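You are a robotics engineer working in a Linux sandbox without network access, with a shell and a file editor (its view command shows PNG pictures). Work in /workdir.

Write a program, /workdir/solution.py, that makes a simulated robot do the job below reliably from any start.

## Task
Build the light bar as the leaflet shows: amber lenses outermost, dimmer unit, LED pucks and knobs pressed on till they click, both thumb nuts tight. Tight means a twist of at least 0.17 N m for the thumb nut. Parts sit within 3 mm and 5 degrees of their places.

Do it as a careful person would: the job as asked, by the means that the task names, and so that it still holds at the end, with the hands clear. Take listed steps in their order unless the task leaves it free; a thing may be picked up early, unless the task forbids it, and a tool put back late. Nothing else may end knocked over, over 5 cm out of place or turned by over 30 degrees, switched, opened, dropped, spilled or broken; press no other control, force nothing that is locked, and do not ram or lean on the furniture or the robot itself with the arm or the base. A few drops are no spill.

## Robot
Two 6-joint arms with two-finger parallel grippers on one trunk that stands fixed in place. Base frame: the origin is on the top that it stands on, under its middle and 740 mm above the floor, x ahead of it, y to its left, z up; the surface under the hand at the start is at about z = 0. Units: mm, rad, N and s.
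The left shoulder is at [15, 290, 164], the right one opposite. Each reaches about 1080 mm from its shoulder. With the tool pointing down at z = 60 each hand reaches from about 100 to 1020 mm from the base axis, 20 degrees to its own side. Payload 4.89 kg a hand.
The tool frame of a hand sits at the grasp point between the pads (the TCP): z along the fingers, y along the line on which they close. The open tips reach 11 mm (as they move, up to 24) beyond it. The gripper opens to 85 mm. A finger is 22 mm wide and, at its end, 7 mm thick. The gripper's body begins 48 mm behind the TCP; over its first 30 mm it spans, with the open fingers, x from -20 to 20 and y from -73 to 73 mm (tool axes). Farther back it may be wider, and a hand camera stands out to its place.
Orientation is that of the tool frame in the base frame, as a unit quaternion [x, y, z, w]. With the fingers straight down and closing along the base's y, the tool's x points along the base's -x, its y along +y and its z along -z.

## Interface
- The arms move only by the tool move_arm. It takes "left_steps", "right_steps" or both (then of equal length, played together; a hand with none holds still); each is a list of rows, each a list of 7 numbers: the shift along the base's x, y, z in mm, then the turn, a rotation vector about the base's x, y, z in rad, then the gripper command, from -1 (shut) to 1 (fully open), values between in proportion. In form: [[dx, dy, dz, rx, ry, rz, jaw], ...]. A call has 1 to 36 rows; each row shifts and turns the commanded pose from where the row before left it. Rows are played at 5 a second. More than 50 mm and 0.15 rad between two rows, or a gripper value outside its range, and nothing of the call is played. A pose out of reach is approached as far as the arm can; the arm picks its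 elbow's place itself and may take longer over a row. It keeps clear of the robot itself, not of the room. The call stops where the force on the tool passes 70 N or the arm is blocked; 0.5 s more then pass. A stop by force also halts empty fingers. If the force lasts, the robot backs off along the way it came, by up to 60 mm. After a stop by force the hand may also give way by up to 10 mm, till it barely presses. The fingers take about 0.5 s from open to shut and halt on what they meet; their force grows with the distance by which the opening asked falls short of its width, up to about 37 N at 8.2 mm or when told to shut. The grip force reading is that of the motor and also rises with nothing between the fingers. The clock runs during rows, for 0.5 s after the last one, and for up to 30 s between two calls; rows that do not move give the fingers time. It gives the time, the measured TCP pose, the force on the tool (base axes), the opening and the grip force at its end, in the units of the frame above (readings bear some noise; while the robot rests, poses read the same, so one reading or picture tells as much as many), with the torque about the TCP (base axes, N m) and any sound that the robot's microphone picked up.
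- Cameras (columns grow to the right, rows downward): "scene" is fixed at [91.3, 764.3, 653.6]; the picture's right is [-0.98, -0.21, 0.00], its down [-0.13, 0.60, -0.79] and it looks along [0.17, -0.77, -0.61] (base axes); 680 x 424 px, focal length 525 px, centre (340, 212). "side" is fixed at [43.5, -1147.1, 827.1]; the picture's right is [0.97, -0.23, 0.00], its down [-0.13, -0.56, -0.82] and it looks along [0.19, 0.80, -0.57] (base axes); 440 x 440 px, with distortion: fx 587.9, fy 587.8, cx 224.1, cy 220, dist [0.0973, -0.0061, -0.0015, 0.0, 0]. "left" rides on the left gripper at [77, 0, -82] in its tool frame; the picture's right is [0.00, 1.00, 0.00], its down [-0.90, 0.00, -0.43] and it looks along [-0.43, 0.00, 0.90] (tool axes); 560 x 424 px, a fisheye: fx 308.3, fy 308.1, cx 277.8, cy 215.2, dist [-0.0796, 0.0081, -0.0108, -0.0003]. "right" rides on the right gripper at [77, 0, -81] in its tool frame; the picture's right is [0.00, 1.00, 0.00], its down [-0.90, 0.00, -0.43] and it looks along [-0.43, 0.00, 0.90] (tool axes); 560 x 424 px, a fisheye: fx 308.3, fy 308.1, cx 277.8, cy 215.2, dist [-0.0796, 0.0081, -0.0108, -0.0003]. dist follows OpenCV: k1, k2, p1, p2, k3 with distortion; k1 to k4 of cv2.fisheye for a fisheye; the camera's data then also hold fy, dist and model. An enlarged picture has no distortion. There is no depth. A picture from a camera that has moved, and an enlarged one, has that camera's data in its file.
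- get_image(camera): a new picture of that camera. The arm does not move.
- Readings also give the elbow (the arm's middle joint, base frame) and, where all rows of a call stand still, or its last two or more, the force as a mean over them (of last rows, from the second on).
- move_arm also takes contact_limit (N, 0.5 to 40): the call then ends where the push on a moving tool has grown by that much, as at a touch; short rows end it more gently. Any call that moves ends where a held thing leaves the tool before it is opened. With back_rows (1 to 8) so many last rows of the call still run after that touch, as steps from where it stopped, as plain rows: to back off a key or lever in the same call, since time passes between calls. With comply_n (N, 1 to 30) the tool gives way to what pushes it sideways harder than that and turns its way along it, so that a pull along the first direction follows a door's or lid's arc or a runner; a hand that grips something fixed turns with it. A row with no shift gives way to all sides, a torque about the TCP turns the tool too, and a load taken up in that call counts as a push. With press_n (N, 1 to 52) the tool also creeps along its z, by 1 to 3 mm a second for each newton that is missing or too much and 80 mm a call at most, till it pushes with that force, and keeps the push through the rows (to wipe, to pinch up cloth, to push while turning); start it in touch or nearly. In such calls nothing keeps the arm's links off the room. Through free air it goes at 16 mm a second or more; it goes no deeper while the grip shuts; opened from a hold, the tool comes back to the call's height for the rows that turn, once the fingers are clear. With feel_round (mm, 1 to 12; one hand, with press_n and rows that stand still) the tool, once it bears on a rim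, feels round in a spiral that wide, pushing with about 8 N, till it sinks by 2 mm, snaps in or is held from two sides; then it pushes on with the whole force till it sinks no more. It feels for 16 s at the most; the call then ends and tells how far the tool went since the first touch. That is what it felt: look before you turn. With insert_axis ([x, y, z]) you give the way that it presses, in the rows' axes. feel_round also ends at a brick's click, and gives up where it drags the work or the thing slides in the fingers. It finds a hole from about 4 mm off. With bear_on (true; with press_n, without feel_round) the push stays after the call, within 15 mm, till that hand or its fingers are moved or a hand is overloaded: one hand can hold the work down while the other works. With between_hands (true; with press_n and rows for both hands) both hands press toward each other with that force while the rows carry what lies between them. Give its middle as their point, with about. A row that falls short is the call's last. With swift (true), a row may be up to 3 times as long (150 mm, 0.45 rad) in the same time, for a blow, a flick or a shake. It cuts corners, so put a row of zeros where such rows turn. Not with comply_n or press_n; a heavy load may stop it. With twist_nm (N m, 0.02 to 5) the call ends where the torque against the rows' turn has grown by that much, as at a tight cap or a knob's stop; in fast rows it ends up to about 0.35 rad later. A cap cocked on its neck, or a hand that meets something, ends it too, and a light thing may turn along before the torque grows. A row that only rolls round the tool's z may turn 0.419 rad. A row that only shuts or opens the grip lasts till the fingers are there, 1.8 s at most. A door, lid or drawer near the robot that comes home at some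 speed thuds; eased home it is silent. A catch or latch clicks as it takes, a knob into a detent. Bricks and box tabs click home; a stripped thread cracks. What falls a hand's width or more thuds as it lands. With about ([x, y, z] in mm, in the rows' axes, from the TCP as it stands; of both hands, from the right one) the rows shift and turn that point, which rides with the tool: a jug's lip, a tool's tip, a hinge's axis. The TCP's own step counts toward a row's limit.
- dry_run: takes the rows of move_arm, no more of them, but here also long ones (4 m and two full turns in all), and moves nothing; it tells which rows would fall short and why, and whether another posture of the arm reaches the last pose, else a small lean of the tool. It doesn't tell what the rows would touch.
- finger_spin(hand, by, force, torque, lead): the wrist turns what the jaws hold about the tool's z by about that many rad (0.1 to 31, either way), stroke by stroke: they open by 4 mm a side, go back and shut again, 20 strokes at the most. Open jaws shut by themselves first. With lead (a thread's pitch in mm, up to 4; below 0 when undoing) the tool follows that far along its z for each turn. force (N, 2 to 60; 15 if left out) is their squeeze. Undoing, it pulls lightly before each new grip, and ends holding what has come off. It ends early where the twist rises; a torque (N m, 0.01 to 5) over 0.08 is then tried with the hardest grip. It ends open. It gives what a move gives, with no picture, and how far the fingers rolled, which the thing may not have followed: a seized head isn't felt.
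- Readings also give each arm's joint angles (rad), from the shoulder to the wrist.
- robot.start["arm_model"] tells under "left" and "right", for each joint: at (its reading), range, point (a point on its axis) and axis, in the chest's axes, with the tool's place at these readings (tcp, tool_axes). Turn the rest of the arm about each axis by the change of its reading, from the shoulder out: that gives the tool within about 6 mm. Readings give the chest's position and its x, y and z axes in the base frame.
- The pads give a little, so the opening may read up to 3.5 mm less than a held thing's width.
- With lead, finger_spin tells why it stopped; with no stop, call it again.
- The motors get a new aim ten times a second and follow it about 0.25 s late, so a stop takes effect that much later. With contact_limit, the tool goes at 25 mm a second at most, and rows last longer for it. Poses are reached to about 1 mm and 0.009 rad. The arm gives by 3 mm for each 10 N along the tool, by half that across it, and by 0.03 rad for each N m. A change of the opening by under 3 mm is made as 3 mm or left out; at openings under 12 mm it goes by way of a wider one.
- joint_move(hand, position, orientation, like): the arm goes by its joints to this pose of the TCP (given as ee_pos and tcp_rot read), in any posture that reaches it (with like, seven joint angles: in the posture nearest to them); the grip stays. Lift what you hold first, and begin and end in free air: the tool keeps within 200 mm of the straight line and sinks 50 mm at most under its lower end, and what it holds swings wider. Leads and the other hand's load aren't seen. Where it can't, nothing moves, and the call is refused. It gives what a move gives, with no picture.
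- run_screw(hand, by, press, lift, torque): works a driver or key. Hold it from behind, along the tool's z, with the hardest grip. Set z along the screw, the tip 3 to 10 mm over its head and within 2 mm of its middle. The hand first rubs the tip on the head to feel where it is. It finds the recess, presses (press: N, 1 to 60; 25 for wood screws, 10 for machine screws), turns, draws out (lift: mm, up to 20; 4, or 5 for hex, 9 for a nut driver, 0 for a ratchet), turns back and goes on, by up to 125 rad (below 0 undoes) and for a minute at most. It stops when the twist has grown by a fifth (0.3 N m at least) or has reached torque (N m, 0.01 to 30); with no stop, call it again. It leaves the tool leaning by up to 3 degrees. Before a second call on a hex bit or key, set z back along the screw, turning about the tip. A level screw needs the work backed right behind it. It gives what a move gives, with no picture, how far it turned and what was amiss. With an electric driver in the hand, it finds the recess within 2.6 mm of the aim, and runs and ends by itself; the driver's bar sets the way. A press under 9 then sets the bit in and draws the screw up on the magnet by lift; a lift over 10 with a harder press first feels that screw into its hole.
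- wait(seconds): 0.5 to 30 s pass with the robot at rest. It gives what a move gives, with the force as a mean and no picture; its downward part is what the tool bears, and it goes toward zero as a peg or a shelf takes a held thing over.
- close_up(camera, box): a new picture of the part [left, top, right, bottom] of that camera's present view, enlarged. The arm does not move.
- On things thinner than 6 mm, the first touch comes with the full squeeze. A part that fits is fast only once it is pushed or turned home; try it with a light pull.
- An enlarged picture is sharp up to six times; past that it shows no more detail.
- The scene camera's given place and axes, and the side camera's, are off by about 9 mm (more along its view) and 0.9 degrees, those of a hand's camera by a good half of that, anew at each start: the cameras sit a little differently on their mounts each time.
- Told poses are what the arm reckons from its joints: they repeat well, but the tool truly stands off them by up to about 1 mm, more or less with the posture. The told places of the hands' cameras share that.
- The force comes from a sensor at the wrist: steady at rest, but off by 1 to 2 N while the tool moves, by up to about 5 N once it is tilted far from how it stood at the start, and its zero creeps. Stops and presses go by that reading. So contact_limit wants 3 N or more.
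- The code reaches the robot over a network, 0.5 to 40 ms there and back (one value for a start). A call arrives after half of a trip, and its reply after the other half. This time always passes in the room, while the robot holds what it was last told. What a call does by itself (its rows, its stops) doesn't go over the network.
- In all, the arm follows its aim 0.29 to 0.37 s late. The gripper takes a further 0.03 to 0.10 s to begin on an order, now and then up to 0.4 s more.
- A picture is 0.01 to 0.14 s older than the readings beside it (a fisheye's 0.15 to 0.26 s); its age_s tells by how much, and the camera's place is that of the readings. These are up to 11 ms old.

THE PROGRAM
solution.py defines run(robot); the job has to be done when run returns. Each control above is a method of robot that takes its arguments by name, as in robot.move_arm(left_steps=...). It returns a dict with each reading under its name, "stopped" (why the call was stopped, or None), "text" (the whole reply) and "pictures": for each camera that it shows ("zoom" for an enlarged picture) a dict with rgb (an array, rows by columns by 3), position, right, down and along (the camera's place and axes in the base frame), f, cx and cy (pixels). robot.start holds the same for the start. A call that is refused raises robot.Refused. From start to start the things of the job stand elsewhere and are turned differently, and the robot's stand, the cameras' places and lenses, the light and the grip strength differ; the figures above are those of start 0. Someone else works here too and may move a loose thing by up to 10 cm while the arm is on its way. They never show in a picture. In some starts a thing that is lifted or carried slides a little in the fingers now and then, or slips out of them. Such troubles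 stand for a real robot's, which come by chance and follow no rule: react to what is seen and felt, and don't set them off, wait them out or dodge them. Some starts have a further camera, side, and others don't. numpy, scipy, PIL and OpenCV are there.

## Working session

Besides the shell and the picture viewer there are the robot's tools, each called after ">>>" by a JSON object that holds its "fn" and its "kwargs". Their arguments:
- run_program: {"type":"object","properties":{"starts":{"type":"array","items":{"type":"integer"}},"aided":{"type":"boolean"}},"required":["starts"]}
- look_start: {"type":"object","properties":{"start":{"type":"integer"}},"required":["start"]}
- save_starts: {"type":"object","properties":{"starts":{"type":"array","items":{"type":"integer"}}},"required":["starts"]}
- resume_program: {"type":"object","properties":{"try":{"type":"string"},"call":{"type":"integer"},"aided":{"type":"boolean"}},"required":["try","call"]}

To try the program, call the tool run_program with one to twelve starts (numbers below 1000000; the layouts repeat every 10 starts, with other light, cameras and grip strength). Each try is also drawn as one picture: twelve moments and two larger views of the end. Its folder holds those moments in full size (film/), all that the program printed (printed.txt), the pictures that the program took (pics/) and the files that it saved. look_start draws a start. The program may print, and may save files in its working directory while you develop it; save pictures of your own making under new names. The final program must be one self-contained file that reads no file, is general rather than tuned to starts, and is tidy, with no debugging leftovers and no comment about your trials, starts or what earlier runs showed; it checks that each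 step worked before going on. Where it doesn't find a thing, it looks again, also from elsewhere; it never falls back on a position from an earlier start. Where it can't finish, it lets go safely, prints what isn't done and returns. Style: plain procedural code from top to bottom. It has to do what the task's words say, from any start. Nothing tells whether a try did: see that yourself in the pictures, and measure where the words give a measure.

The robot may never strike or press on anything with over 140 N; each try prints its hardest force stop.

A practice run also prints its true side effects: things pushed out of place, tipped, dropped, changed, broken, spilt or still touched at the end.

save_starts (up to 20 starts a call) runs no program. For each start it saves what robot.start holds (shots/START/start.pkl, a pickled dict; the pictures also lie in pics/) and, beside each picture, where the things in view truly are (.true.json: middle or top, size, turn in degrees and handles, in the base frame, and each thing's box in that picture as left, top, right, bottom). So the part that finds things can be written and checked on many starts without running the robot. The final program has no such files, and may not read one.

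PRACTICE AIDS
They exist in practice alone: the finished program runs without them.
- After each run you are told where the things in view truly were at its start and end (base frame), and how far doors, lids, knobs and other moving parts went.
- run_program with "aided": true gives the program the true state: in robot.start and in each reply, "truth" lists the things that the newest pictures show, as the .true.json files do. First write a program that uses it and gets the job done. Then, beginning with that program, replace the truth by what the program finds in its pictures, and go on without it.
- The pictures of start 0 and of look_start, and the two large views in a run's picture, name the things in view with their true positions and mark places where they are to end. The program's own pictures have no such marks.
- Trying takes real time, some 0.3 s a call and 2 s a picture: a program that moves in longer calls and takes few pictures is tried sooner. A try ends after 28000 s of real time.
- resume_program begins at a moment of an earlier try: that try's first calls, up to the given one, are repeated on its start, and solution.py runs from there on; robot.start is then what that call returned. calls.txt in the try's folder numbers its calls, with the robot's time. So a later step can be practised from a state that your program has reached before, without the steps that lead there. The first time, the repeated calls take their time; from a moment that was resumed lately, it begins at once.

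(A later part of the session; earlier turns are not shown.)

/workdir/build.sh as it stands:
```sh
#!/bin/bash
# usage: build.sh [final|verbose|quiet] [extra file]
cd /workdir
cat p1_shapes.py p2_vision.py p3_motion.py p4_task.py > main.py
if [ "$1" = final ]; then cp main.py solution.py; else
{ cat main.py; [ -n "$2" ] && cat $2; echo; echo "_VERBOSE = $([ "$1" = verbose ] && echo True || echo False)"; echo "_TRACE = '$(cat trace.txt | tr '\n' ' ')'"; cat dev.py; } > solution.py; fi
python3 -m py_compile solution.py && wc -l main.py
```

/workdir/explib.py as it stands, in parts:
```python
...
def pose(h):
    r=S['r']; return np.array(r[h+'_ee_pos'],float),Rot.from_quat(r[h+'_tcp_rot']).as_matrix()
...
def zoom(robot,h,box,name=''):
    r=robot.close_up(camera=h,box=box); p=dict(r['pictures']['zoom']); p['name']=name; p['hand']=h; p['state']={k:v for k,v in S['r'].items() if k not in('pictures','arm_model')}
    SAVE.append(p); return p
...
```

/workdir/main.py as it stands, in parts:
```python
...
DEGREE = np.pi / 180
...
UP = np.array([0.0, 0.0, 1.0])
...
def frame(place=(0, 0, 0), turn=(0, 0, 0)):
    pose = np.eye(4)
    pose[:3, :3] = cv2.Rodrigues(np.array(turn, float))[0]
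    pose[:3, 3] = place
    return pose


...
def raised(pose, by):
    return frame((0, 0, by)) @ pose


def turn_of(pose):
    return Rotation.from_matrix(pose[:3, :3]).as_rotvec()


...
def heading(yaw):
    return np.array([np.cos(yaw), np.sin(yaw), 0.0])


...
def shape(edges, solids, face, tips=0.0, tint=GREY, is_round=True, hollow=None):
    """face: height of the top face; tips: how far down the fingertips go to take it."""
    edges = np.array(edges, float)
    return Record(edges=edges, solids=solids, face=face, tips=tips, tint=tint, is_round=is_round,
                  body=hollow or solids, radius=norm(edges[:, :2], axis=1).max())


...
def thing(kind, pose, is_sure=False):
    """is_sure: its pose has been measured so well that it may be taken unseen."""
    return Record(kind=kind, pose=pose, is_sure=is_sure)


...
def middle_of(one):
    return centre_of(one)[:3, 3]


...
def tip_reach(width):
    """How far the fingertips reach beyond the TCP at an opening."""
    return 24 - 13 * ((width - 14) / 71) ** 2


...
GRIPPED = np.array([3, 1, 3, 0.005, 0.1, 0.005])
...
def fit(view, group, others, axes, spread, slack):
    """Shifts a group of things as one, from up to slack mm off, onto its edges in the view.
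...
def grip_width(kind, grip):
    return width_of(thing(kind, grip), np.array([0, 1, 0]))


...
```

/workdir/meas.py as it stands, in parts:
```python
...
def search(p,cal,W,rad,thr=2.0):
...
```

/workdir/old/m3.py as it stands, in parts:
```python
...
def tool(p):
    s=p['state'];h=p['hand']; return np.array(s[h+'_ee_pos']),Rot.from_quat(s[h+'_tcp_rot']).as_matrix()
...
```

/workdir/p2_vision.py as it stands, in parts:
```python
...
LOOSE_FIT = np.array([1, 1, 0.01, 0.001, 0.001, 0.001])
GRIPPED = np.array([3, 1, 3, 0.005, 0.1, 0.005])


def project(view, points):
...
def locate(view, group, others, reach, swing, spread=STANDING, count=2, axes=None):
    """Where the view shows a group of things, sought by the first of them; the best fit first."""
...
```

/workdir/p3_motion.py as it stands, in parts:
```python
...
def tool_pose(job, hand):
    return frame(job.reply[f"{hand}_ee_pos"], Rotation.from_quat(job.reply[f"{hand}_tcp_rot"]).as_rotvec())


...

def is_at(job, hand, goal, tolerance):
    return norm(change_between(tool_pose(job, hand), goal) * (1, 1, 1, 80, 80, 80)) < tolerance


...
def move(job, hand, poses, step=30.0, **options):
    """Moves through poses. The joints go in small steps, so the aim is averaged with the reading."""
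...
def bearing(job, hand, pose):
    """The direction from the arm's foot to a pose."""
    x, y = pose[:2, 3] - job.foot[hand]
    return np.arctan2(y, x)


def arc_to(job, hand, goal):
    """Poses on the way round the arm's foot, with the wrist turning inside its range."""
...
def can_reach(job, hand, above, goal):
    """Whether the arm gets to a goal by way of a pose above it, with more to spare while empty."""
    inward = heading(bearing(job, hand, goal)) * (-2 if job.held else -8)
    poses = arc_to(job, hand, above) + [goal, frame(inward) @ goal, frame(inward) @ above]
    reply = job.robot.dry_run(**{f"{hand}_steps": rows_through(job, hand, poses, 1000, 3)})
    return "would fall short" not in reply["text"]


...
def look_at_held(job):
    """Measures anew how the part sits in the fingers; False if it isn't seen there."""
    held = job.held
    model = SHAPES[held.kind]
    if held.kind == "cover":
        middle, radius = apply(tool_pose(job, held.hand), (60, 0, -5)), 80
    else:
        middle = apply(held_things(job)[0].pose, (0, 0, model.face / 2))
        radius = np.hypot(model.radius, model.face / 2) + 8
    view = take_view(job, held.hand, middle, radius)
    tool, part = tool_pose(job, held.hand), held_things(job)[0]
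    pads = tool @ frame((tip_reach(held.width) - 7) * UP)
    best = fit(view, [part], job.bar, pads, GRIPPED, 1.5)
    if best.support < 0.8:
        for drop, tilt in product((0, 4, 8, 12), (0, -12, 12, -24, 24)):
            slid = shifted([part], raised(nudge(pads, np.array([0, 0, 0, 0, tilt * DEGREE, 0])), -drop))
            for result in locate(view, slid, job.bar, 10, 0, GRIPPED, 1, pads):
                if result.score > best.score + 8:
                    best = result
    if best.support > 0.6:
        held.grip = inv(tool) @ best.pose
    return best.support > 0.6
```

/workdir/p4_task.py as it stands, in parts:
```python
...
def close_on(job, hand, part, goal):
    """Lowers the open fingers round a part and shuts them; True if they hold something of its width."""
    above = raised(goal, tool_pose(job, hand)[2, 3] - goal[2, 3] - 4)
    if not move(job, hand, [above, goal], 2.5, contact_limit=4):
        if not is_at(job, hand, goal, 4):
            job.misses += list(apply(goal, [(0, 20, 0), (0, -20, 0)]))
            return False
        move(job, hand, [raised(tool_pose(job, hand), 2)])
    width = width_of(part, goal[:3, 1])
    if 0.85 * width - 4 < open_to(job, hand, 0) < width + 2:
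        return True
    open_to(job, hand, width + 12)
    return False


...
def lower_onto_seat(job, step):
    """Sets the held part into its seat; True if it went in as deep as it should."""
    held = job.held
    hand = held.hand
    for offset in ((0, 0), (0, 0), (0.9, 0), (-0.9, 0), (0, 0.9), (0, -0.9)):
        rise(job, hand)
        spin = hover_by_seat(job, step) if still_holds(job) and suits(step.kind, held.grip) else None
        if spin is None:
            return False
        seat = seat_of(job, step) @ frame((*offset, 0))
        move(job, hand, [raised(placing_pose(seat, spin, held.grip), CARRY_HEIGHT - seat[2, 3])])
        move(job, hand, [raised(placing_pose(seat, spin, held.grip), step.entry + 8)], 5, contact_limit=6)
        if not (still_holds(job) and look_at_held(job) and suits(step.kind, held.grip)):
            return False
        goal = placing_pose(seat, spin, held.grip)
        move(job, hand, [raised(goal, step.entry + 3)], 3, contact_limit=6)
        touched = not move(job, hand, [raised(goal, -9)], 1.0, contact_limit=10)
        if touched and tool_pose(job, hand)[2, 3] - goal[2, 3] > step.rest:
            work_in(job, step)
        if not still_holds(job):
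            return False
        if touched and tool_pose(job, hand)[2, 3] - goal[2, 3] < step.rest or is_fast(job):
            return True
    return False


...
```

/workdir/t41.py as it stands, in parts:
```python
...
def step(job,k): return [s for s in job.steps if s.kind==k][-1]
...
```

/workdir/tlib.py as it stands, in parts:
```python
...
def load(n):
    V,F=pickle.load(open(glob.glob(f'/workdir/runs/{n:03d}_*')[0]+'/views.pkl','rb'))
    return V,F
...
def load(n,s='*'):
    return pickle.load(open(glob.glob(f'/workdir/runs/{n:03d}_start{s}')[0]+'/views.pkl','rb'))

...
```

View /workdir/v/b.png

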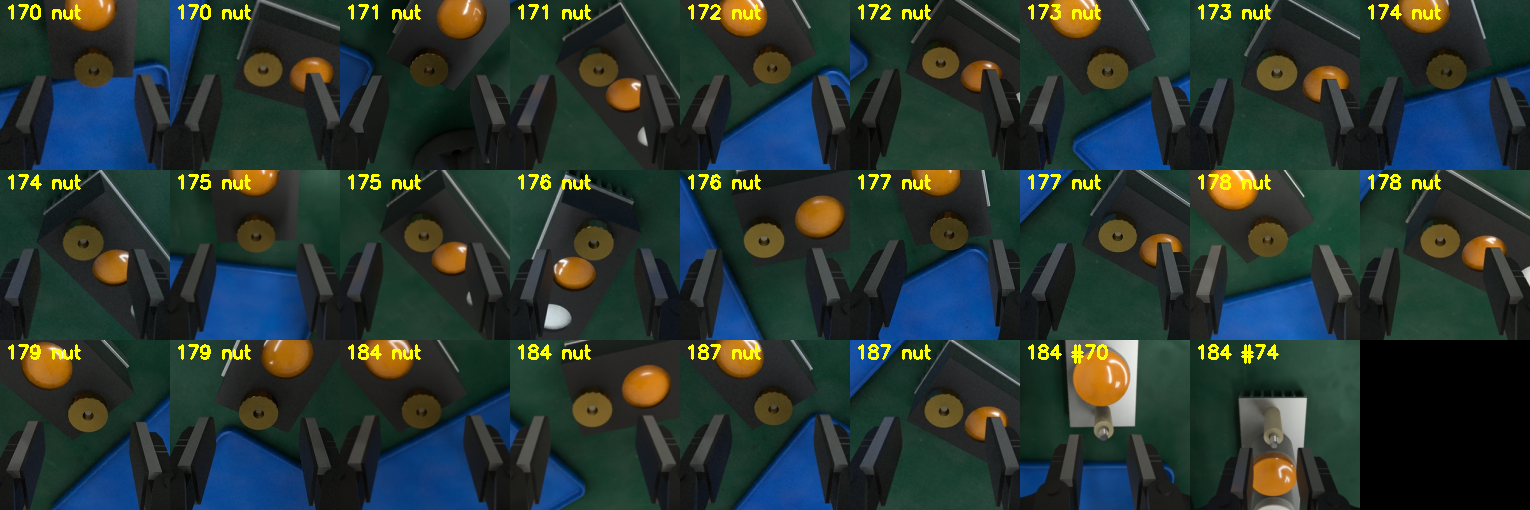

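View /workdir/v/a.png

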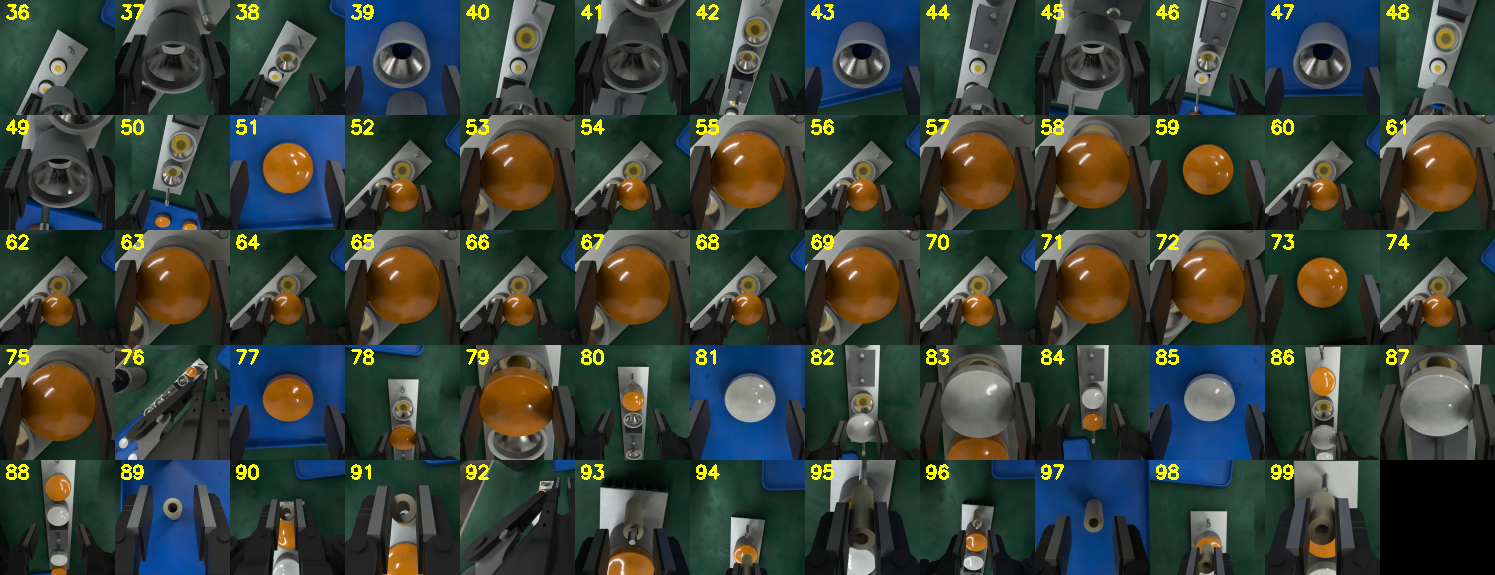

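```bash
cd /workdir && cat > x9.py <<'E'
_steps9 = leaflet_steps
def leaflet_steps():
    s = _steps9()
    return [s[0], s[1], s[5], s[9], s[13]]
_survey9 = survey
def survey(job):
    keep = job.steps
    if job.surveys == 0: job.steps = _steps9()
    _survey9(job); job.steps = keep
import time as _time
_T0 = _time.time(); _note3 = note
def note(job, reply):
    if _time.time() - _T0 > 600: raise RuntimeError("time cap at " + job.steps[0].kind)
    _note3(job, reply)
E
./build.sh verbose x9.py
```

```text
1590 main.py
```

>>> {"fn": "run_program", "kwargs": {"starts": [171], "aided": true}}

```text
start 171: the program ran to its end; ended at 382 s after 389 calls; force stops 0; side effects: none; picture: runs/046_start171/film.png
truly, at the start (base frame, mm): heat sink middle [197.0, 114.0, 40.0], turned -96.0 degrees; reflector cup middle [360.0, 510.0, 21.0], turned -89.0 degrees; amber lens middle [184.0, -138.0, 13.0], turned -101.0 degrees; reflector cup middle [432.0, 513.0, 21.0], turned -89.0 degrees; opal lens middle [241.0, -224.0, 13.0], turned -101.0 degrees; reflector cup middle [431.0, 441.0, 21.0], turned -89.0 degrees; opal lens middle [168.0, -208.0, 13.0], turned -101.0 degrees; reflector cup middle [435.0, 368.0, 21.0], turned -89.0 degrees; amber lens middle [256.0, -150.0, 13.0], turned -101.0 degrees; light bar cover middle [382.0, 133.0, 23.0], turned -95.0 degrees; spacer sleeve middle [154.0, -283.0, 25.0], turned -101.0 degrees; spacer sleeve middle [213.0, -294.0, 25.0], turned -101.0 degrees; dimmer unit middle [284.0, 504.0, 32.0], turned -86.0 degrees; led puck middle [283.0, 426.0, 10.0], turned -89.0 degrees; led puck middle [288.0, 362.0, 10.0], turned -89.0 degrees; led puck middle [356.0, 362.0, 10.0], turned -89.0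 degrees
truly, at the end (base frame, mm): heat sink middle [197.0, 114.0, 40.0], turned -96.0 degrees; reflector cup middle [360.0, 510.0, 21.0], turned -89.0 degrees; amber lens middle [184.0, -138.0, 13.0], turned -101.0 degrees; reflector cup middle [432.0, 513.0, 21.0], turned -89.0 degrees; opal lens middle [241.0, -224.0, 13.0], turned -101.0 degrees; reflector cup middle [431.0, 441.0, 21.0], turned -89.0 degrees; opal lens middle [168.0, -208.0, 13.0], turned -101.0 degrees; reflector cup middle [208.0, 218.0, 41.0], turned -140.0 degrees; amber lens middle [208.0, 218.0, 61.0], turned 133.0 degrees; light bar cover middle [382.0, 133.0, 23.0], turned -95.0 degrees; spacer sleeve middle [154.0, -283.0, 25.0], turned -101.0 degrees; spacer sleeve middle [211.0, 254.0, 45.0], turned 179.0 degrees; dimmer unit middle [197.0, 114.0, 52.0], turned 85.0 degrees; led puck middle [283.0, 426.0, 10.0], turned -89.0 degrees; led puck middle [288.0, 362.0, 10.0], turned -89.0 degrees; led puck middle [207.0, 218.0, 30.0], turned -124.0 degrees
The light bar is built.
END calls 389 dry 220 views 35 real 297 bar 10
```

```bash
cd /workdir && cp old/v9/solution.py solution.py; sed -n '/> install  amber/,$p' runs/046_start171/log.txt | cut -c1-215 | head -52
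```

```text
> install  amber lens@104.0 #138 real181
  > pick  amber lens[257.07, -149.88, 4.4, 90.0, 0.0] amber lens@104.0 #138 real181
    > plan_grasp  amber lens[257.07, -149.88, 4.4, 90.0, 0.0] amber lens@104.0 0.00 #138 real181
      #139 t259.9 move l 12  [339.5, 400.2, 340.1] F [-0.3, -0.8, -0.1] T [0.12, -0.02, 0.0] w 51.1 
    < plan_grasp (right,1.31,0.39,0,0,rank2.6) 
    #189 t266.3 move r 13  [258.4, -145.7, 127.2] F [0.0, 0.9, -0.6] T [-0.15, -0.02, -0.01] w 50.0 
    #190 t269.9 move r 15 {'contact_limit': 6} [257.9, -146.0, 56.4] F [-0.4, 1.1, 0.1] T [-0.15, -0.08, 0.03] w 50.0 
    > look_at_part  right amber lens[257.07, -149.88, 4.4, 90.0, 0.0] #190 real193
      fit v27 amber lens 1 sup 0.96/78 [0.02 0.17 0.08] [ 0.06  0.04 -0.  ] res 0.11
      fit v27 amber lens 1 sup 0.15/79 [ 0.6  -0.16  0.27] [ 0.05 -0.    0.  ] res 0.72
      ident v27 amber lens [0.96/71 t0 [ 256.9 -150.3    4.4]] [0.77/43 t19 [ 256.7 -150.2    0. ]]
    < look_at_part amber lens[256.88, -150.26, 4.42, 90.0, 0.08] 
    #193 t280.1 move r 9 {'contact_limit': 4} [258.6, -145.4, 36.5] F [0.1, 0.7, -0.5] T [-0.13, 0.0, -0.02] w 50.0 
    err done [0.52 0.45 0.07] [-1.04 -2.67  0.6 ] F [0.1, 0.7, -0.5]
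    #194 t281.5 move r 3  [258.7, -145.3, 36.7] F [-0.4, 0.8, -0.3] T [-0.15, -0.05, 0.02] w 38.0 
  < pick None HELD
  > lower_onto_seat  amber lens@104.0 #194 real205
    #195 t283.6 move r 7  [258.8, -145.8, 127.7] F [-0.6, 0.8, -1.2] T [-0.16, -0.09, 0.02] w 38.0 
    > hover_by_seat  amber lens@104.0 #195 real206
      #205 t289.4 move r 24  [226.4, 195.9, 127.5] F [0.3, 1.0, -1.0] T [-0.07, 0.07, 0.06] w 38.0 
      > look_at_bar  right [208.48, 218.23, 52.37] #205 real210
        fit v28 heat sink 8 sup 0.76/260 [-0.24 -0.67  0.66] [0.29 0.49 0.09] res 0.30
      < look_at_bar v28 [197.73, 114.09, 0.66, 84.2, 0.0]
      fit v28 reflector cup 1 sup 0.84/108 [-0.14 -0.24 -0.  ] [ 0.01 -0.02 -0.  ] res 0.27
    < hover_by_seat 4.19 
    #208 t291.4 move r 1  [211.6, 212.6, 126.9] F [0.3, 0.3, -0.3] T [0.0, 0.05, 0.04] w 38.0 
    #209 t293.2 move r 6 {'contact_limit': 6} [211.4, 213.1, 99.5] F [0.6, 0.3, -0.3] T [-0.02, 0.07, 0.06] w 38.0 
    > look_at_held  #209 real213
      fit v29 amber lens 1 sup 0.80/71 [-0.2  -0.68  1.06] [ 0.03 -7.22  0.  ] res 0.65
    < look_at_held True (array([-9.69, -0.16, 31.82]), array([29.68,  0.02]))
    #212 t295.3 move r 2 {'contact_limit': 6} [213.5, 211.7, 94.5] F [0.6, 1.0, -0.4] T [-0.09, 0.09, 0.1] w 38.0 
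    err done [ 0.29 -0.1  -0.11] [1.06 0.54 3.1 ] F [0.6, 1.0, -0.4]
    #213 t299.2 move r 18 {'contact_limit': 10} [213.4, 212.3, 84.4] F [0.7, 0.9, 1.2] T [-0.15, 0.04, 0.09] w 38.0 stopped in row 16 (right hand): contact
    err STOP [0.19 0.5  7.79] [ 2.8  -0.29  2.64] F [0.7, 0.9, 1.2]
  < lower_onto_seat True 
  #214 t300.6 move r 3  [213.4, 212.3, 84.4] F [0.7, 0.7, 0.6] T [-0.12, 0.04, 0.1] w 50.4 
  #215 t302.2 move r 5  [213.4, 211.3, 123.6] F [1.7, 0.6, -0.4] T [-0.04, 0.22, 0.13] w 50.4 
  > inspect  right amber lens@104.0 0.60 #215 real218
    #216 t303.4 move r 3  [268.0, 255.4, 123.5] F [0.7, 0.0, 0.4] T [0.0, 0.05, 0.05] w 13.6 
    > look_at_bar  right [208.45, 217.39, 59.86] #216 real219
      fit v30 heat sink 9 sup 0.70/453 [-0.08  0.3   0.61] [ 0.21  0.01 -0.29] res 0.34
    < look_at_bar v30 [197.13, 114.44, 0.61, 83.92, 0.0]
    fit v30 amber lens 1 sup 0.71/75 [-0.98  0.76 -1.96] [ 2.48 -1.09 -0.  ] res 0.20
  < inspect (amber lens[207.52, 216.8, 51.15, 83.94, 2.71],True) 
< install True 
> install  spacer sleeve@141.0 #218 real220
  > pick  spacer sleeve[213.6, -294.25, 4.4, 90.0, 0.0] spacer sleeve@141.0 #218 real220
    > plan_grasp  spacer sleeve[213.6, -294.25, 4.4, 90.0, 0.0] spacer sleeve@141.0 0.00 #218 real220
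      #281 t318.7 move r 29  [339.4, -400.1, 339.6] F [0.5, 1.3, -0.1] T [-0.18, 0.08, 0.04] w 13.6 
    < plan_grasp (left,6.02,0.79,0,0,rank2.1) 
    #365 t331.4 move l 30  [223.2, -297.5, 143.0] F [-2.1, -0.8, -0.1] T [0.13, -0.19, -0.09] w 26.0 
    #366 t334.6 move l 13 {'contact_limit': 6} [223.5, -297.1, 82.2] F [-2.0, -1.1, -0.4] T [0.15, -0.13, -0.13] w 26.0 
```

```bash
cd /workdir && python3 - <<'E'
import glob,re,json,numpy as np
np.set_printoptions(precision=1,suppress=True)
for d,ids in (('runs/045_start171',(53,55,57,61,63,65,67,69,71,75)),):
    z=sorted(glob.glob(d+'/pics/*zoom.json'),key=lambda p:int(re.search(r'(\d+)_zoom',p)[1]))
    for i in ids:
        p=json.load(open(z[i])); print(i,np.array(p['position']),'pitch %.1f'%np.degrees(np.arccos(-p['along'][2])))
p=json.load(open(sorted(glob.glob('runs/046_start171/pics/*zoom.json'),key=lambda p:int(re.search(r'(\d+)_zoom',p)[1]))[29])); print('046',np.array(p['position']),'pitch %.1f'%np.degrees(np.arccos(-p['along'][2])))
n=0;out=[]
for l in open('runs/045_start171/calls.txt'):
    if 'close_up' in l: n+=1
    if 54<=n<=58 and 'dry' not in l: out.append(l.split()[1]+l.split()[3][:2])
print(' '.join(out))
E
cat > t44.py <<'E'
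exec(open('main.py').read())
import pickle,glob,re,sys
np.set_printoptions(precision=1,suppress=True,linewidth=200)
def mk(d):
    v=Record(**d); v.image=cv2.GaussianBlur(cv2.imdecode(d['png'],1)[...,::-1].astype(np.float32),(0,0),0.8); return v
rows=[]
for d in sorted(glob.glob('runs/035_start*')+glob.glob('runs/046_*')):
    V,F=pickle.load(open(d+'/views.pkl','rb')); prev=None
    for v in V:
        if v['by']=='look_at_held' and prev=='look_at_bar':
            kind,grip=v['held']; view=mk(v); tool=v['tool']; part=thing(kind,tool@grip); bar=[thing(*t) for t in v['bar']]
            w=grip_width(kind,grip); pads=tool@frame((tip_reach(w)-7)*UP)
            a=fit(view,[part],bar,pads,GRIPPED,1.5); b=fit(view,[part],bar,pads,GRIPPED*(1,1,1,1,0.05,1),1.5)
            t=turn_of(inv(pads)@a.shift@pads)[1]/DEGREE
            e=view.camera[:3,3]-middle_of(part); ang=np.degrees(np.arccos(e@part.pose[:3,2]/norm(e)))
            rows.append((kind,d[5:],v['id'],ang,t,a.score,b.score,a.support,b.support,(inv(part.pose)@a.pose)[:3,3],(inv(part.pose)@b.pose)[:3,3]))
        prev=v['by']
pickle.dump(rows,open('held.pkl','wb'))
for k in dict.fromkeys(r[0] for r in rows):
    R=[r for r in rows if r[0]==k]; print(k,len(R),'median tilt %.1f'%np.median([r[4] for r in R]),'p90 %.1f'%np.percentile([abs(r[4]) for r in R],90))
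for r in rows:
    if abs(r[4])>2.5: print(r[0],r[1],r[2],'view %.0f tilt %.1f free %d tight %d (%.2f %.2f)'%r[3:9],r[9],r[10])
E
python3 t44.py
```

```text
53 [186.1 244.4 204.7] pitch 3.2
55 [184.7 245.4 204.5] pitch 3.2
57 [184.6 245.6 204.9] pitch 3.4
61 [186.6 244.8 203. ] pitch 2.8
63 [185.5 245.8 204.2] pitch 2.9
65 [185.7 247.  203.3] pitch 3.0
67 [186.2 246.  204.1] pitch 3.0
69 [185.7 246.6 203. ] pitch 2.9
71 [187.2 246.8 203.8] pitch 3.1
75 [186.2 245.3 203.7] pitch 3.2
046 [185.9 243.2 204.2] pitch 3.0
598.9cl 600.0mo 604.4mo 606.0mo 607.0wa 608.5mo 610.7mo 611.7wa 611.7cl 612.7mo 614.5mo 615.5wa 615.5cl 616.6mo 620.8mo 622.5mo 623.5wa 624.9mo 627.1mo 628.1wa 628.2cl 629.1mo 631.0mo 632.0wa 632.0cl 633.0mo 637.3mo 638.9mo 639.9wa 641.3mo 642.8wa
LED puck 31 median tilt 0.1 p90 0.3
reflector cup 28 median tilt -0.1 p90 0.3
amber lens 17 median tilt -0.1 p90 0.4
opal lens 15 median tilt -0.0 p90 1.0
spacer sleeve 13 median tilt 0.0 p90 0.3
cover 7 median tilt 0.2 p90 2.9
thumb nut 11 median tilt -0.4 p90 0.8
knob 11 median tilt 0.1 p90 0.2
dimmer unit 7 median tilt 0.1 p90 0.2
LED puck 035_start161 23 view 37 tilt -9.5 free -24 tight -44 (0.35 0.23) [0.4 1.3 2.7] [1.9 3.3 4.2]
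reflector cup 035_start164 46 view 37 tilt 3.6 free 62 tight 120 (0.73 0.95) [-0.   0.1 -3.4] [-0.1 -0.  -2.7]
reflector cup 035_start167 53 view 38 tilt 3.3 free 34 tight 120 (0.62 0.94) [ 0.6  0.7 -1.2] [ 0.6  0.6 -0.7]
opal lens 035_start168 92 view 36 tilt 3.7 free 13 tight 51 (0.57 0.77) [-0.9  1.5 -1.5] [ 0.5 -0.  -3.9]
knob 035_start168 127 view 37 tilt 5.0 free -41 tight -45 (0.19 0.16) [-2.   4.9  3.4] [-1.3  2.8  1.5]
cover 035_start169 102 view 38 tilt -6.8 free -98 tight -140 (0.22 0.10) [-3.   0.1  4.8] [ 0.7 -0.4  0.9]
amber lens 046_start171 29 view 16 tilt -7.2 free 43 tight 57 (0.80 0.90) [ 1.8 -1.2 -0.8] [ 0.8 -1.1 -0.5]
```

```bash
cd /workdir && grep -n " 604.4 s" runs/045_start171/calls.txt; cat > solution.py <<'E'
import re
def show(r):
    print([l for l in r["text"].split("\n") if not re.match(r"left_|chest|right_joint|right_elbow", l)])
def run(robot):
    show(robot.start)
    show(robot.wait(seconds=1))
    for dz in (-1, -1):
        show(robot.move_arm(right_steps=[[0, 0, dz, 0, 0, 0, -1]] * 2))
E
```

```text
398:398 604.4 s move_arm
```

>>> {"fn": "resume_program", "kwargs": {"try": "045_start171", "call": 398}}

```text
start 171: the program ran to its end; ended at 608 s after 3 calls; force stops 0; side effects: bar lens3 is still touched; picture: runs/047_start171/film.png
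truly, at the start (base frame, mm): heat sink middle [197.0, 114.0, 40.0], turned -96.0 degrees; reflector cup middle [360.0, 510.0, 21.0], turned -89.0 degrees; amber lens middle [184.0, -138.0, 13.0], turned -101.0 degrees; reflector cup middle [432.0, 513.0, 21.0], turned -89.0 degrees; opal lens middle [241.0, -224.0, 13.0], turned -101.0 degrees; reflector cup middle [431.0, 441.0, 21.0], turned -89.0 degrees; opal lens middle [168.0, -208.0, 13.0], turned -101.0 degrees; reflector cup middle [435.0, 368.0, 21.0], turned -89.0 degrees; amber lens middle [256.0, -150.0, 13.0], turned -101.0 degrees; light bar cover middle [382.0, 133.0, 23.0], turned -95.0 degrees; spacer sleeve middle [154.0, -283.0, 25.0], turned -101.0 degrees; spacer sleeve middle [213.0, -294.0, 25.0], turned -101.0 degrees; dimmer unit middle [284.0, 504.0, 32.0], turned -86.0 degrees; led puck middle [283.0, 426.0, 10.0], turned -89.0 degrees; led puck middle [288.0, 362.0, 10.0], turned -89.0 degrees; led puck middle [356.0, 362.0, 10.0], turned -89.0 degrees
truly, at the end (base frame, mm): heat sink middle [197.0, 114.0, 40.0], turned -96.0 degrees; reflector cup middle [203.0, 170.0, 41.0], turned -170.0 degrees; amber lens middle [184.0, -138.0, 13.0], turned -101.0 degrees; reflector cup middle [187.0, 11.0, 41.0], turned -170.0 degrees; opal lens middle [241.0, -224.0, 13.0], turned -101.0 degrees; reflector cup middle [192.0, 58.0, 41.0], turned -155.0 degrees; opal lens middle [168.0, -208.0, 13.0], turned -101.0 degrees; reflector cup middle [208.0, 217.0, 41.0], turned -140.0 degrees; amber lens middle [209.0, 217.0, 62.0], turned 133.0 degrees; light bar cover middle [382.0, 133.0, 23.0], turned -95.0 degrees; spacer sleeve middle [154.0, -283.0, 25.0], turned -101.0 degrees;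 spacer sleeve middle [213.0, -294.0, 25.0], turned -101.0 degrees; dimmer unit middle [197.0, 114.0, 52.0], turned 85.0 degrees; led puck middle [187.0, 11.0, 30.0], turned -155.0 degrees; led puck middle [192.0, 58.0, 30.0], turned -139.0 degrees; led puck middle [203.0, 170.0, 30.0], turned -154.0 degrees
['time: 604.4', 'right_ee_pos: [211.3, 214.5, 86.1]', 'right_tcp_rot: [0.422, 0.886, 0.083, -0.174]', 'right_contact_force: [0.4, 0.8, 0.0]', 'right_ft_torque: [-0.09, 0.02, 0.07]', 'right_gripper_width: 38.0', 'right_grasp_force: 24.8', "right joints allow a turn about the tool's z of: [1.047, 0.0]"]
['time: 605.9', 'right_ee_pos: [211.3, 214.5, 86.1]', 'right_tcp_rot: [0.422, 0.886, 0.083, -0.174]', 'right_contact_force: [0.5, 0.5, 0.1]', 'right_mean force: [0.6, 0.57, 0.05]', 'right_ft_torque: [-0.06, 0.03, 0.06]', 'right_gripper_width: 38.0', 'right_grasp_force: 24.4']
['time: 606.9', 'right_ee_pos: [211.3, 214.5, 86.1]', 'right_tcp_rot: [0.422, 0.886, 0.083, -0.174]', 'right_contact_force: [0.3, 0.9, -0.1]', 'right_ft_torque: [-0.1, 0.01, 0.05]', 'right_gripper_width: 38.0', 'right_grasp_force: 24.4', "right joints allow a turn about the tool's z of: [1.047, 0.0]"]
['time: 608.0', 'right_ee_pos: [211.4, 214.5, 86.1]', 'right_tcp_rot: [0.422, 0.886, 0.083, -0.174]', 'right_contact_force: [0.3, 0.5, 0.2]', 'right_ft_torque: [-0.06, 0.0, 0.06]', 'right_gripper_width: 38.0', 'right_grasp_force: 25.0', "right joints allow a turn about the tool's z of: [1.047, 0.0]"]
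```

```bash
cd /workdir && cp old/v9/solution.py solution.py
```

```text
(no output)
```

```bash
cd /workdir && ls runs/047_start171 runs/047_start171/film | head -30 | tr '\n' ' '; python3 -c "
import cv2,glob
im=cv2.imread('runs/047_start171/film.png'); print(im.shape); h,w=im.shape[:2]
cv2.imwrite('v/a.png',im[int(h*0.56):])"
```

```text
runs/047_start171: calls.txt film film.png printed.txt solution.py  runs/047_start171/film: 00_0s.png 01_28s.png 02_47s.png 03_76s.png 04_133s.png 05_170s.png 06_209s.png 07_262s.png 08_326s.png 09_419s.png 10_498s.png 11_608s.png (1000, 1280, 3)
```

View /workdir/v/a.png

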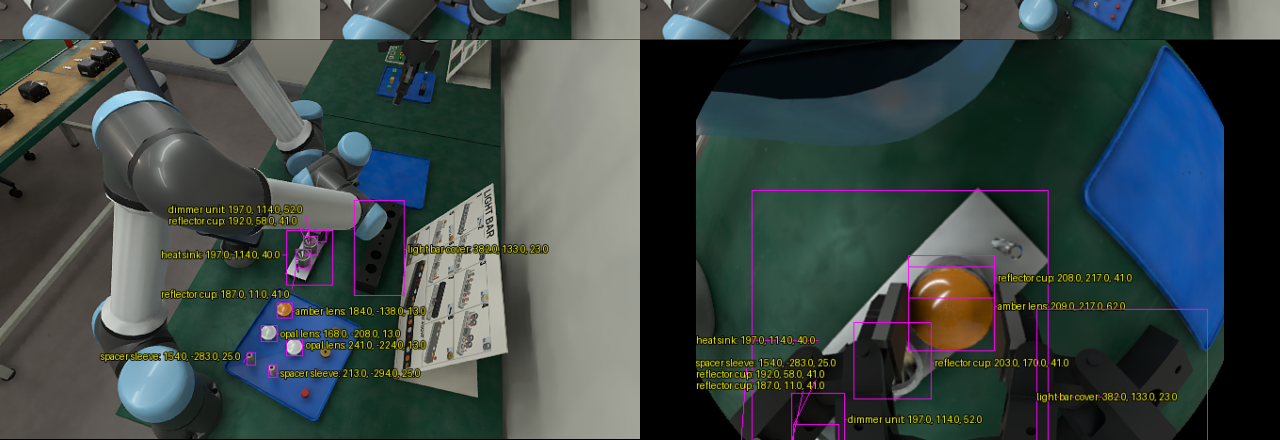

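```bash
cd /workdir && python3 - <<'E'
def sub(f,a,b):
    s=open(f).read(); assert s.count(a)==1,(f,a,s.count(a)); open(f,'w').write(s.replace(a,b))
sub('p3_motion.py','''    inward = heading(bearing(job, hand, goal)) * (-2 if job.held else -8)
    poses = arc_to(job, hand, above) + [goal, frame(inward) @ goal, frame(inward) @ above]
''','''    spare = 2 if job.held else 8
    inward = frame(-spare * heading(bearing(job, hand, goal)))
    poses = arc_to(job, hand, above) + [raised(goal, -0.7 * spare), inward @ goal, inward @ above]
''')
sub('p3_motion.py','''    if best.support < 0.8:
        for drop, tilt in''','''    rivals = [fit(view, [part], job.bar, pads, GRIPPED_LEVEL, 1.5)]
    if best.support < 0.8:
        for drop, tilt in''')
sub('p3_motion.py','''            for result in locate(view, slid, job.bar, 10, 0, GRIPPED, 1, pads):
                if result.score > best.score + 8:
                    best = result
''','''            rivals += locate(view, slid, job.bar, 10, 0, GRIPPED, 1, pads)
    for rival in rivals:
        if rival.score > best.score + 8:
            best = rival
''')
sub('p2_vision.py','''GRIPPED = np.array([3, 1, 3, 0.005, 0.1, 0.005])
''','''GRIPPED = np.array([3, 1, 3, 0.005, 0.1, 0.005])
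GRIPPED_LEVEL = np.array([3, 1, 3, 0.005, 0.005, 0.005])
''')
sub('p4_task.py','''        touched = not move(job, hand, [raised(goal, -9)], 1.0, contact_limit=10)
        if touched and tool_pose(job, hand)[2, 3] - goal[2, 3] > step.rest:
''','''        halted = not move(job, hand, [raised(goal, -9)], 1.0, contact_limit=10) or height_over(job, hand, goal) > -4
        if halted and height_over(job, hand, goal) > step.rest:
''')
sub('p4_task.py','if touched and tool_pose(job, hand)[2, 3] - goal[2, 3] < step.rest or','if halted and height_over(job, hand, goal) < step.rest or')
sub('p4_task.py','raised(goal, tool_pose(job, hand)[2, 3] - goal[2, 3] - 4)','raised(goal, height_over(job, hand, goal) - 4)')
sub('p3_motion.py','''def is_at(job, hand, goal, tolerance):''','''def height_over(job, hand, goal):
    return tool_pose(job, hand)[2, 3] - goal[2, 3]


def is_at(job, hand, goal, tolerance):''')
E
awk 'length>120{print FILENAME": "FNR": "length}' p?_*.py; ./build.sh quiet x9.py
```

```text
1598 main.py
```

>>> {"fn": "run_program", "kwargs": {"starts": [171,141], "aided": true}}

```text
start 171: the program ran to its end; ended at 430 s after 449 calls; force stops 0; side effects: none; picture: runs/048_start171/film.png
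truly, at the start (base frame, mm): heat sink middle [197.0, 114.0, 40.0], turned -96.0 degrees; reflector cup middle [360.0, 510.0, 21.0], turned -89.0 degrees; amber lens middle [184.0, -138.0, 13.0], turned -101.0 degrees; reflector cup middle [432.0, 513.0, 21.0], turned -89.0 degrees; opal lens middle [241.0, -224.0, 13.0], turned -101.0 degrees; reflector cup middle [431.0, 441.0, 21.0], turned -89.0 degrees; opal lens middle [168.0, -208.0, 13.0], turned -101.0 degrees; reflector cup middle [435.0, 368.0, 21.0], turned -89.0 degrees; amber lens middle [256.0, -150.0, 13.0], turned -101.0 degrees; light bar cover middle [382.0, 133.0, 23.0], turned -95.0 degrees; spacer sleeve middle [154.0, -283.0, 25.0], turned -101.0 degrees; spacer sleeve middle [213.0, -294.0, 25.0], turned -101.0 degrees; dimmer unit middle [284.0, 504.0, 32.0], turned -86.0 degrees; led puck middle [283.0, 426.0, 10.0], turned -89.0 degrees; led puck middle [288.0, 362.0, 10.0], turned -89.0 degrees; led puck middle [356.0, 362.0, 10.0], turned -89.0 degrees
truly, at the end (base frame, mm): heat sink middle [197.0, 114.0, 40.0], turned -96.0 degrees; reflector cup middle [208.0, 217.0, 41.0], turned -155.0 degrees; amber lens middle [184.0, -138.0, 13.0], turned -101.0 degrees; reflector cup middle [432.0, 513.0, 21.0], turned -89.0 degrees; opal lens middle [241.0, -224.0, 13.0], turned -101.0 degrees; reflector cup middle [431.0, 441.0, 21.0], turned -89.0 degrees; opal lens middle [168.0, -208.0, 13.0], turned -101.0 degrees; reflector cup middle [435.0, 368.0, 21.0], turned -89.0 degrees; amber lens middle [208.0, 217.0, 61.0], turned 133.0 degrees; light bar cover middle [382.0, 133.0, 23.0], turned -95.0 degrees; spacer sleeve middle [154.0, -283.0, 25.0], turned -101.0 degrees; spacer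 sleeve middle [212.0, 255.0, 45.0], turned 179.0 degrees; dimmer unit middle [197.0, 114.0, 52.0], turned 84.0 degrees; led puck middle [283.0, 426.0, 10.0], turned -89.0 degrees; led puck middle [288.0, 362.0, 10.0], turned -89.0 degrees; led puck middle [207.0, 218.0, 30.0], turned -124.0 degrees
The light bar is built.
END calls 449 dry 266 views 37 real 353 bar 10

start 141: the program ran to its end; ended at 385 s after 407 calls; force stops 0; side effects: none; picture: runs/048_start141/film.png
truly, at the start (base frame, mm): heat sink middle [197.0, 114.0, 40.0], turned -96.0 degrees; reflector cup middle [359.0, 510.0, 21.0], turned -89.0 degrees; amber lens middle [184.0, -138.0, 13.0], turned -101.0 degrees; reflector cup middle [431.0, 513.0, 21.0], turned -89.0 degrees; opal lens middle [241.0, -224.0, 13.0], turned -101.0 degrees; reflector cup middle [431.0, 441.0, 21.0], turned -89.0 degrees; opal lens middle [168.0, -208.0, 13.0], turned -101.0 degrees; reflector cup middle [435.0, 368.0, 21.0], turned -89.0 degrees; amber lens middle [256.0, -150.0, 13.0], turned -101.0 degrees; light bar cover middle [382.0, 133.0, 23.0], turned -95.0 degrees; spacer sleeve middle [154.0, -283.0, 25.0], turned -101.0 degrees; spacer sleeve middle [213.0, -294.0, 25.0], turned -101.0 degrees; dimmer unit middle [284.0, 505.0, 32.0], turned -86.0 degrees; led puck middle [283.0, 426.0, 10.0], turned -89.0 degrees; led puck middle [288.0, 363.0, 10.0], turned -89.0 degrees; led puck middle [356.0, 362.0, 10.0], turned -89.0 degrees
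truly, at the end (base frame, mm): heat sink middle [197.0, 114.0, 40.0], turned -96.0 degrees; reflector cup middle [207.0, 218.0, 41.0], turned -155.0 degrees; amber lens middle [184.0, -138.0, 13.0], turned -101.0 degrees; reflector cup middle [431.0, 513.0, 21.0], turned -89.0 degrees; opal lens middle [241.0, -224.0, 13.0], turned -101.0 degrees; reflector cup middle [431.0, 441.0, 21.0], turned -89.0 degrees; opal lens middle [168.0, -208.0, 13.0], turned -101.0 degrees; reflector cup middle [435.0, 368.0, 21.0], turned -89.0 degrees; amber lens middle [207.0, 218.0, 61.0], turned 133.0 degrees; light bar cover middle [382.0, 133.0, 23.0], turned -95.0 degrees; spacer sleeve middle [154.0, -283.0, 25.0], turned -101.0 degrees; spacer sleeve middle [212.0, 255.0, 45.0], turned 178.0 degrees; dimmer unit middle [197.0, 114.0, 52.0], turned 84.0 degrees; led puck middle [283.0, 426.0, 10.0], turned -89.0 degrees; led puck middle [288.0, 363.0, 10.0], turned -89.0 degrees; led puck middle [356.0, 362.0, 10.0], turned -89.0 degrees
The light bar is built.
END calls 407 dry 238 views 35 real 323 bar 10
```

```bash
cd /workdir && cp old/v9/solution.py solution.py; for s in 171 141; do echo == $s; grep -E "< plan_grasp|< look_at_held|< lower_onto|< inspect|< install|> install|reach" runs/048_start$s/log.txt | sed -n '/amber/,$p' | cut -c1-130; done
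```

```text
== 171
> install  amber lens@104.0 #144 real187
    < plan_grasp (right,1.31,0.39,0,0,rank2.6) 
    < look_at_held True (array([-10.  ,  -0.28,  30.26]), array([30.  ,  0.06]))
  < lower_onto_seat True 
  < inspect (amber lens[207.13, 216.22, 51.25, 84.14, 3.82],True) 
< install True 
> install  spacer sleeve@141.0 #227 real232
    < plan_grasp (left,6.02,0.79,0,0,rank2.1) 
  < lower_onto_seat False 
    < look_at_held True (array([-27.9 ,   0.28,  43.68]), array([45.17, -0.02]))
    < plan_grasp (left,4.97,0.00,0,0,rank0.1) 
    < look_at_held True (array([ 0.4 ,  0.58, 48.02]), array([-0.13,  0.14]))
  < lower_onto_seat True 
  < inspect (spacer sleeve[212.54, 255.36, 24.42, 84.31, 0.18],True) 
< install True 
== 141
> install  amber lens@104.0 #144 real201
    < plan_grasp (right,1.31,0.52,0,0,rank2.7) 
    < look_at_held True (array([-10.98,  -0.26,  31.05]), array([30.07, -0.04]))
  < lower_onto_seat True 
  < inspect (amber lens[207.83, 218.24, 52.21, 84.54, 3.25],True) 
< install True 
> install  spacer sleeve@141.0 #236 real246
    < plan_grasp (left,6.02,0.79,0,0,rank2.1) 
    < look_at_held True (array([-26.42,   0.12,  43.29]), array([44.61,  0.08]))
  < lower_onto_seat True 
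  < inspect (spacer sleeve[211.64, 255.03, 22.89, 83.62, 0.11],True) 
< install True 
```

```bash
cd /workdir && sed -n '/> install  amber/,$p' runs/048_start171/log.txt | grep -A3 "> look_at_held" | head -4 | cut -c1-150;  sed -n '/> install  spacer/,$p' runs/048_start171/log.txt | sed -n '5,26p' | cut -c1-230
```

```text
    > look_at_held  #218 real224
      fit v29 amber lens 1 sup 0.80/70 [-0.32 -0.17  0.54] [ 0.07 -7.61  0.  ] res 0.53
      fit v29 amber lens 1 sup 0.57/70 [ 0.84 -0.17 -2.24] [ 0.09 -0.38 -0.  ] res 1.20
    < look_at_held True (array([-10.  ,  -0.28,  30.26]), array([30.  ,  0.06]))
    > look_at_part  left spacer sleeve[213.25, -294.32, 4.4, 90.0, 0.0] #375 real273
      fit v31 spacer sleeve 1 sup 0.98/92 [ 0.13 -0.02 -0.69] [-0.17 -0.06  0.  ] res 0.05
      ident v31 spacer sleeve [1.00/92 t0 [ 213.3 -293.8    3.6]] [1.00/92 t180 [ 213.3 -293.8    3.6]]
    < look_at_part spacer sleeve[213.32, -293.77, 4.42, 90.0, 0.18] 
    err done [-0.04 -0.73  0.63] [-4.5   1.67 -1.04] F [-1.9, -0.9, -0.7]
  < pick None HELD
  > lower_onto_seat  spacer sleeve@141.0 #379 real284
    > hover_by_seat  spacer sleeve@141.0 #380 real285
    < hover_by_seat None 
  < lower_onto_seat False 
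  > set_down  #382 real286
    > look_at_held  #382 real286
      fit v32 spacer sleeve 1 sup 0.97/70 [-0.5  -0.63  0.98] [-0.03 -0.01 -0.  ] res 0.10
      fit v32 spacer sleeve 1 sup 0.97/70 [-0.5  -0.63  0.98] [-0.03 -0.01 -0.  ] res 0.09
    < look_at_held True (array([-27.9 ,   0.28,  43.68]), array([45.17, -0.02]))
    #388 t359.1 move l 20 {'contact_limit': 4} [382.3, -86.1, 50.2] F [1.5, -2.0, 0.2] T [0.3, 0.17, 0.09] w 14.0 stopped in row 17 (left hand): contact
    err STOP [-0.36 -0.1   5.61] [ 0.85  1.59 -3.03] F [1.5, -2.0, 0.2]
  < set_down None spacer sleeve[380.01, -75.0, 0.0, 29.99, 0.02]
  > pick  spacer sleeve[380.01, -75.0, 0.0, 29.99, 0.02] spacer sleeve@141.0 #390 real295
    > plan_grasp  spacer sleeve[380.01, -75.0, 0.0, 29.99, 0.02] spacer sleeve@141.0 0.00 #390 real295
    < plan_grasp (left,4.97,0.00,0,0,rank0.1) 
    > look_at_part  left spacer sleeve[380.01, -75.0, 0.0, 29.99, 0.02] #428 real313
```

```bash
cd /workdir && ./build.sh final && mkdir -p old/v10 && cp p?_*.py solution.py old/v10/ && grep -c -E "open\(|pickle|truth|_log|DROP" solution.py
```

```text
1598 main.py
0
```

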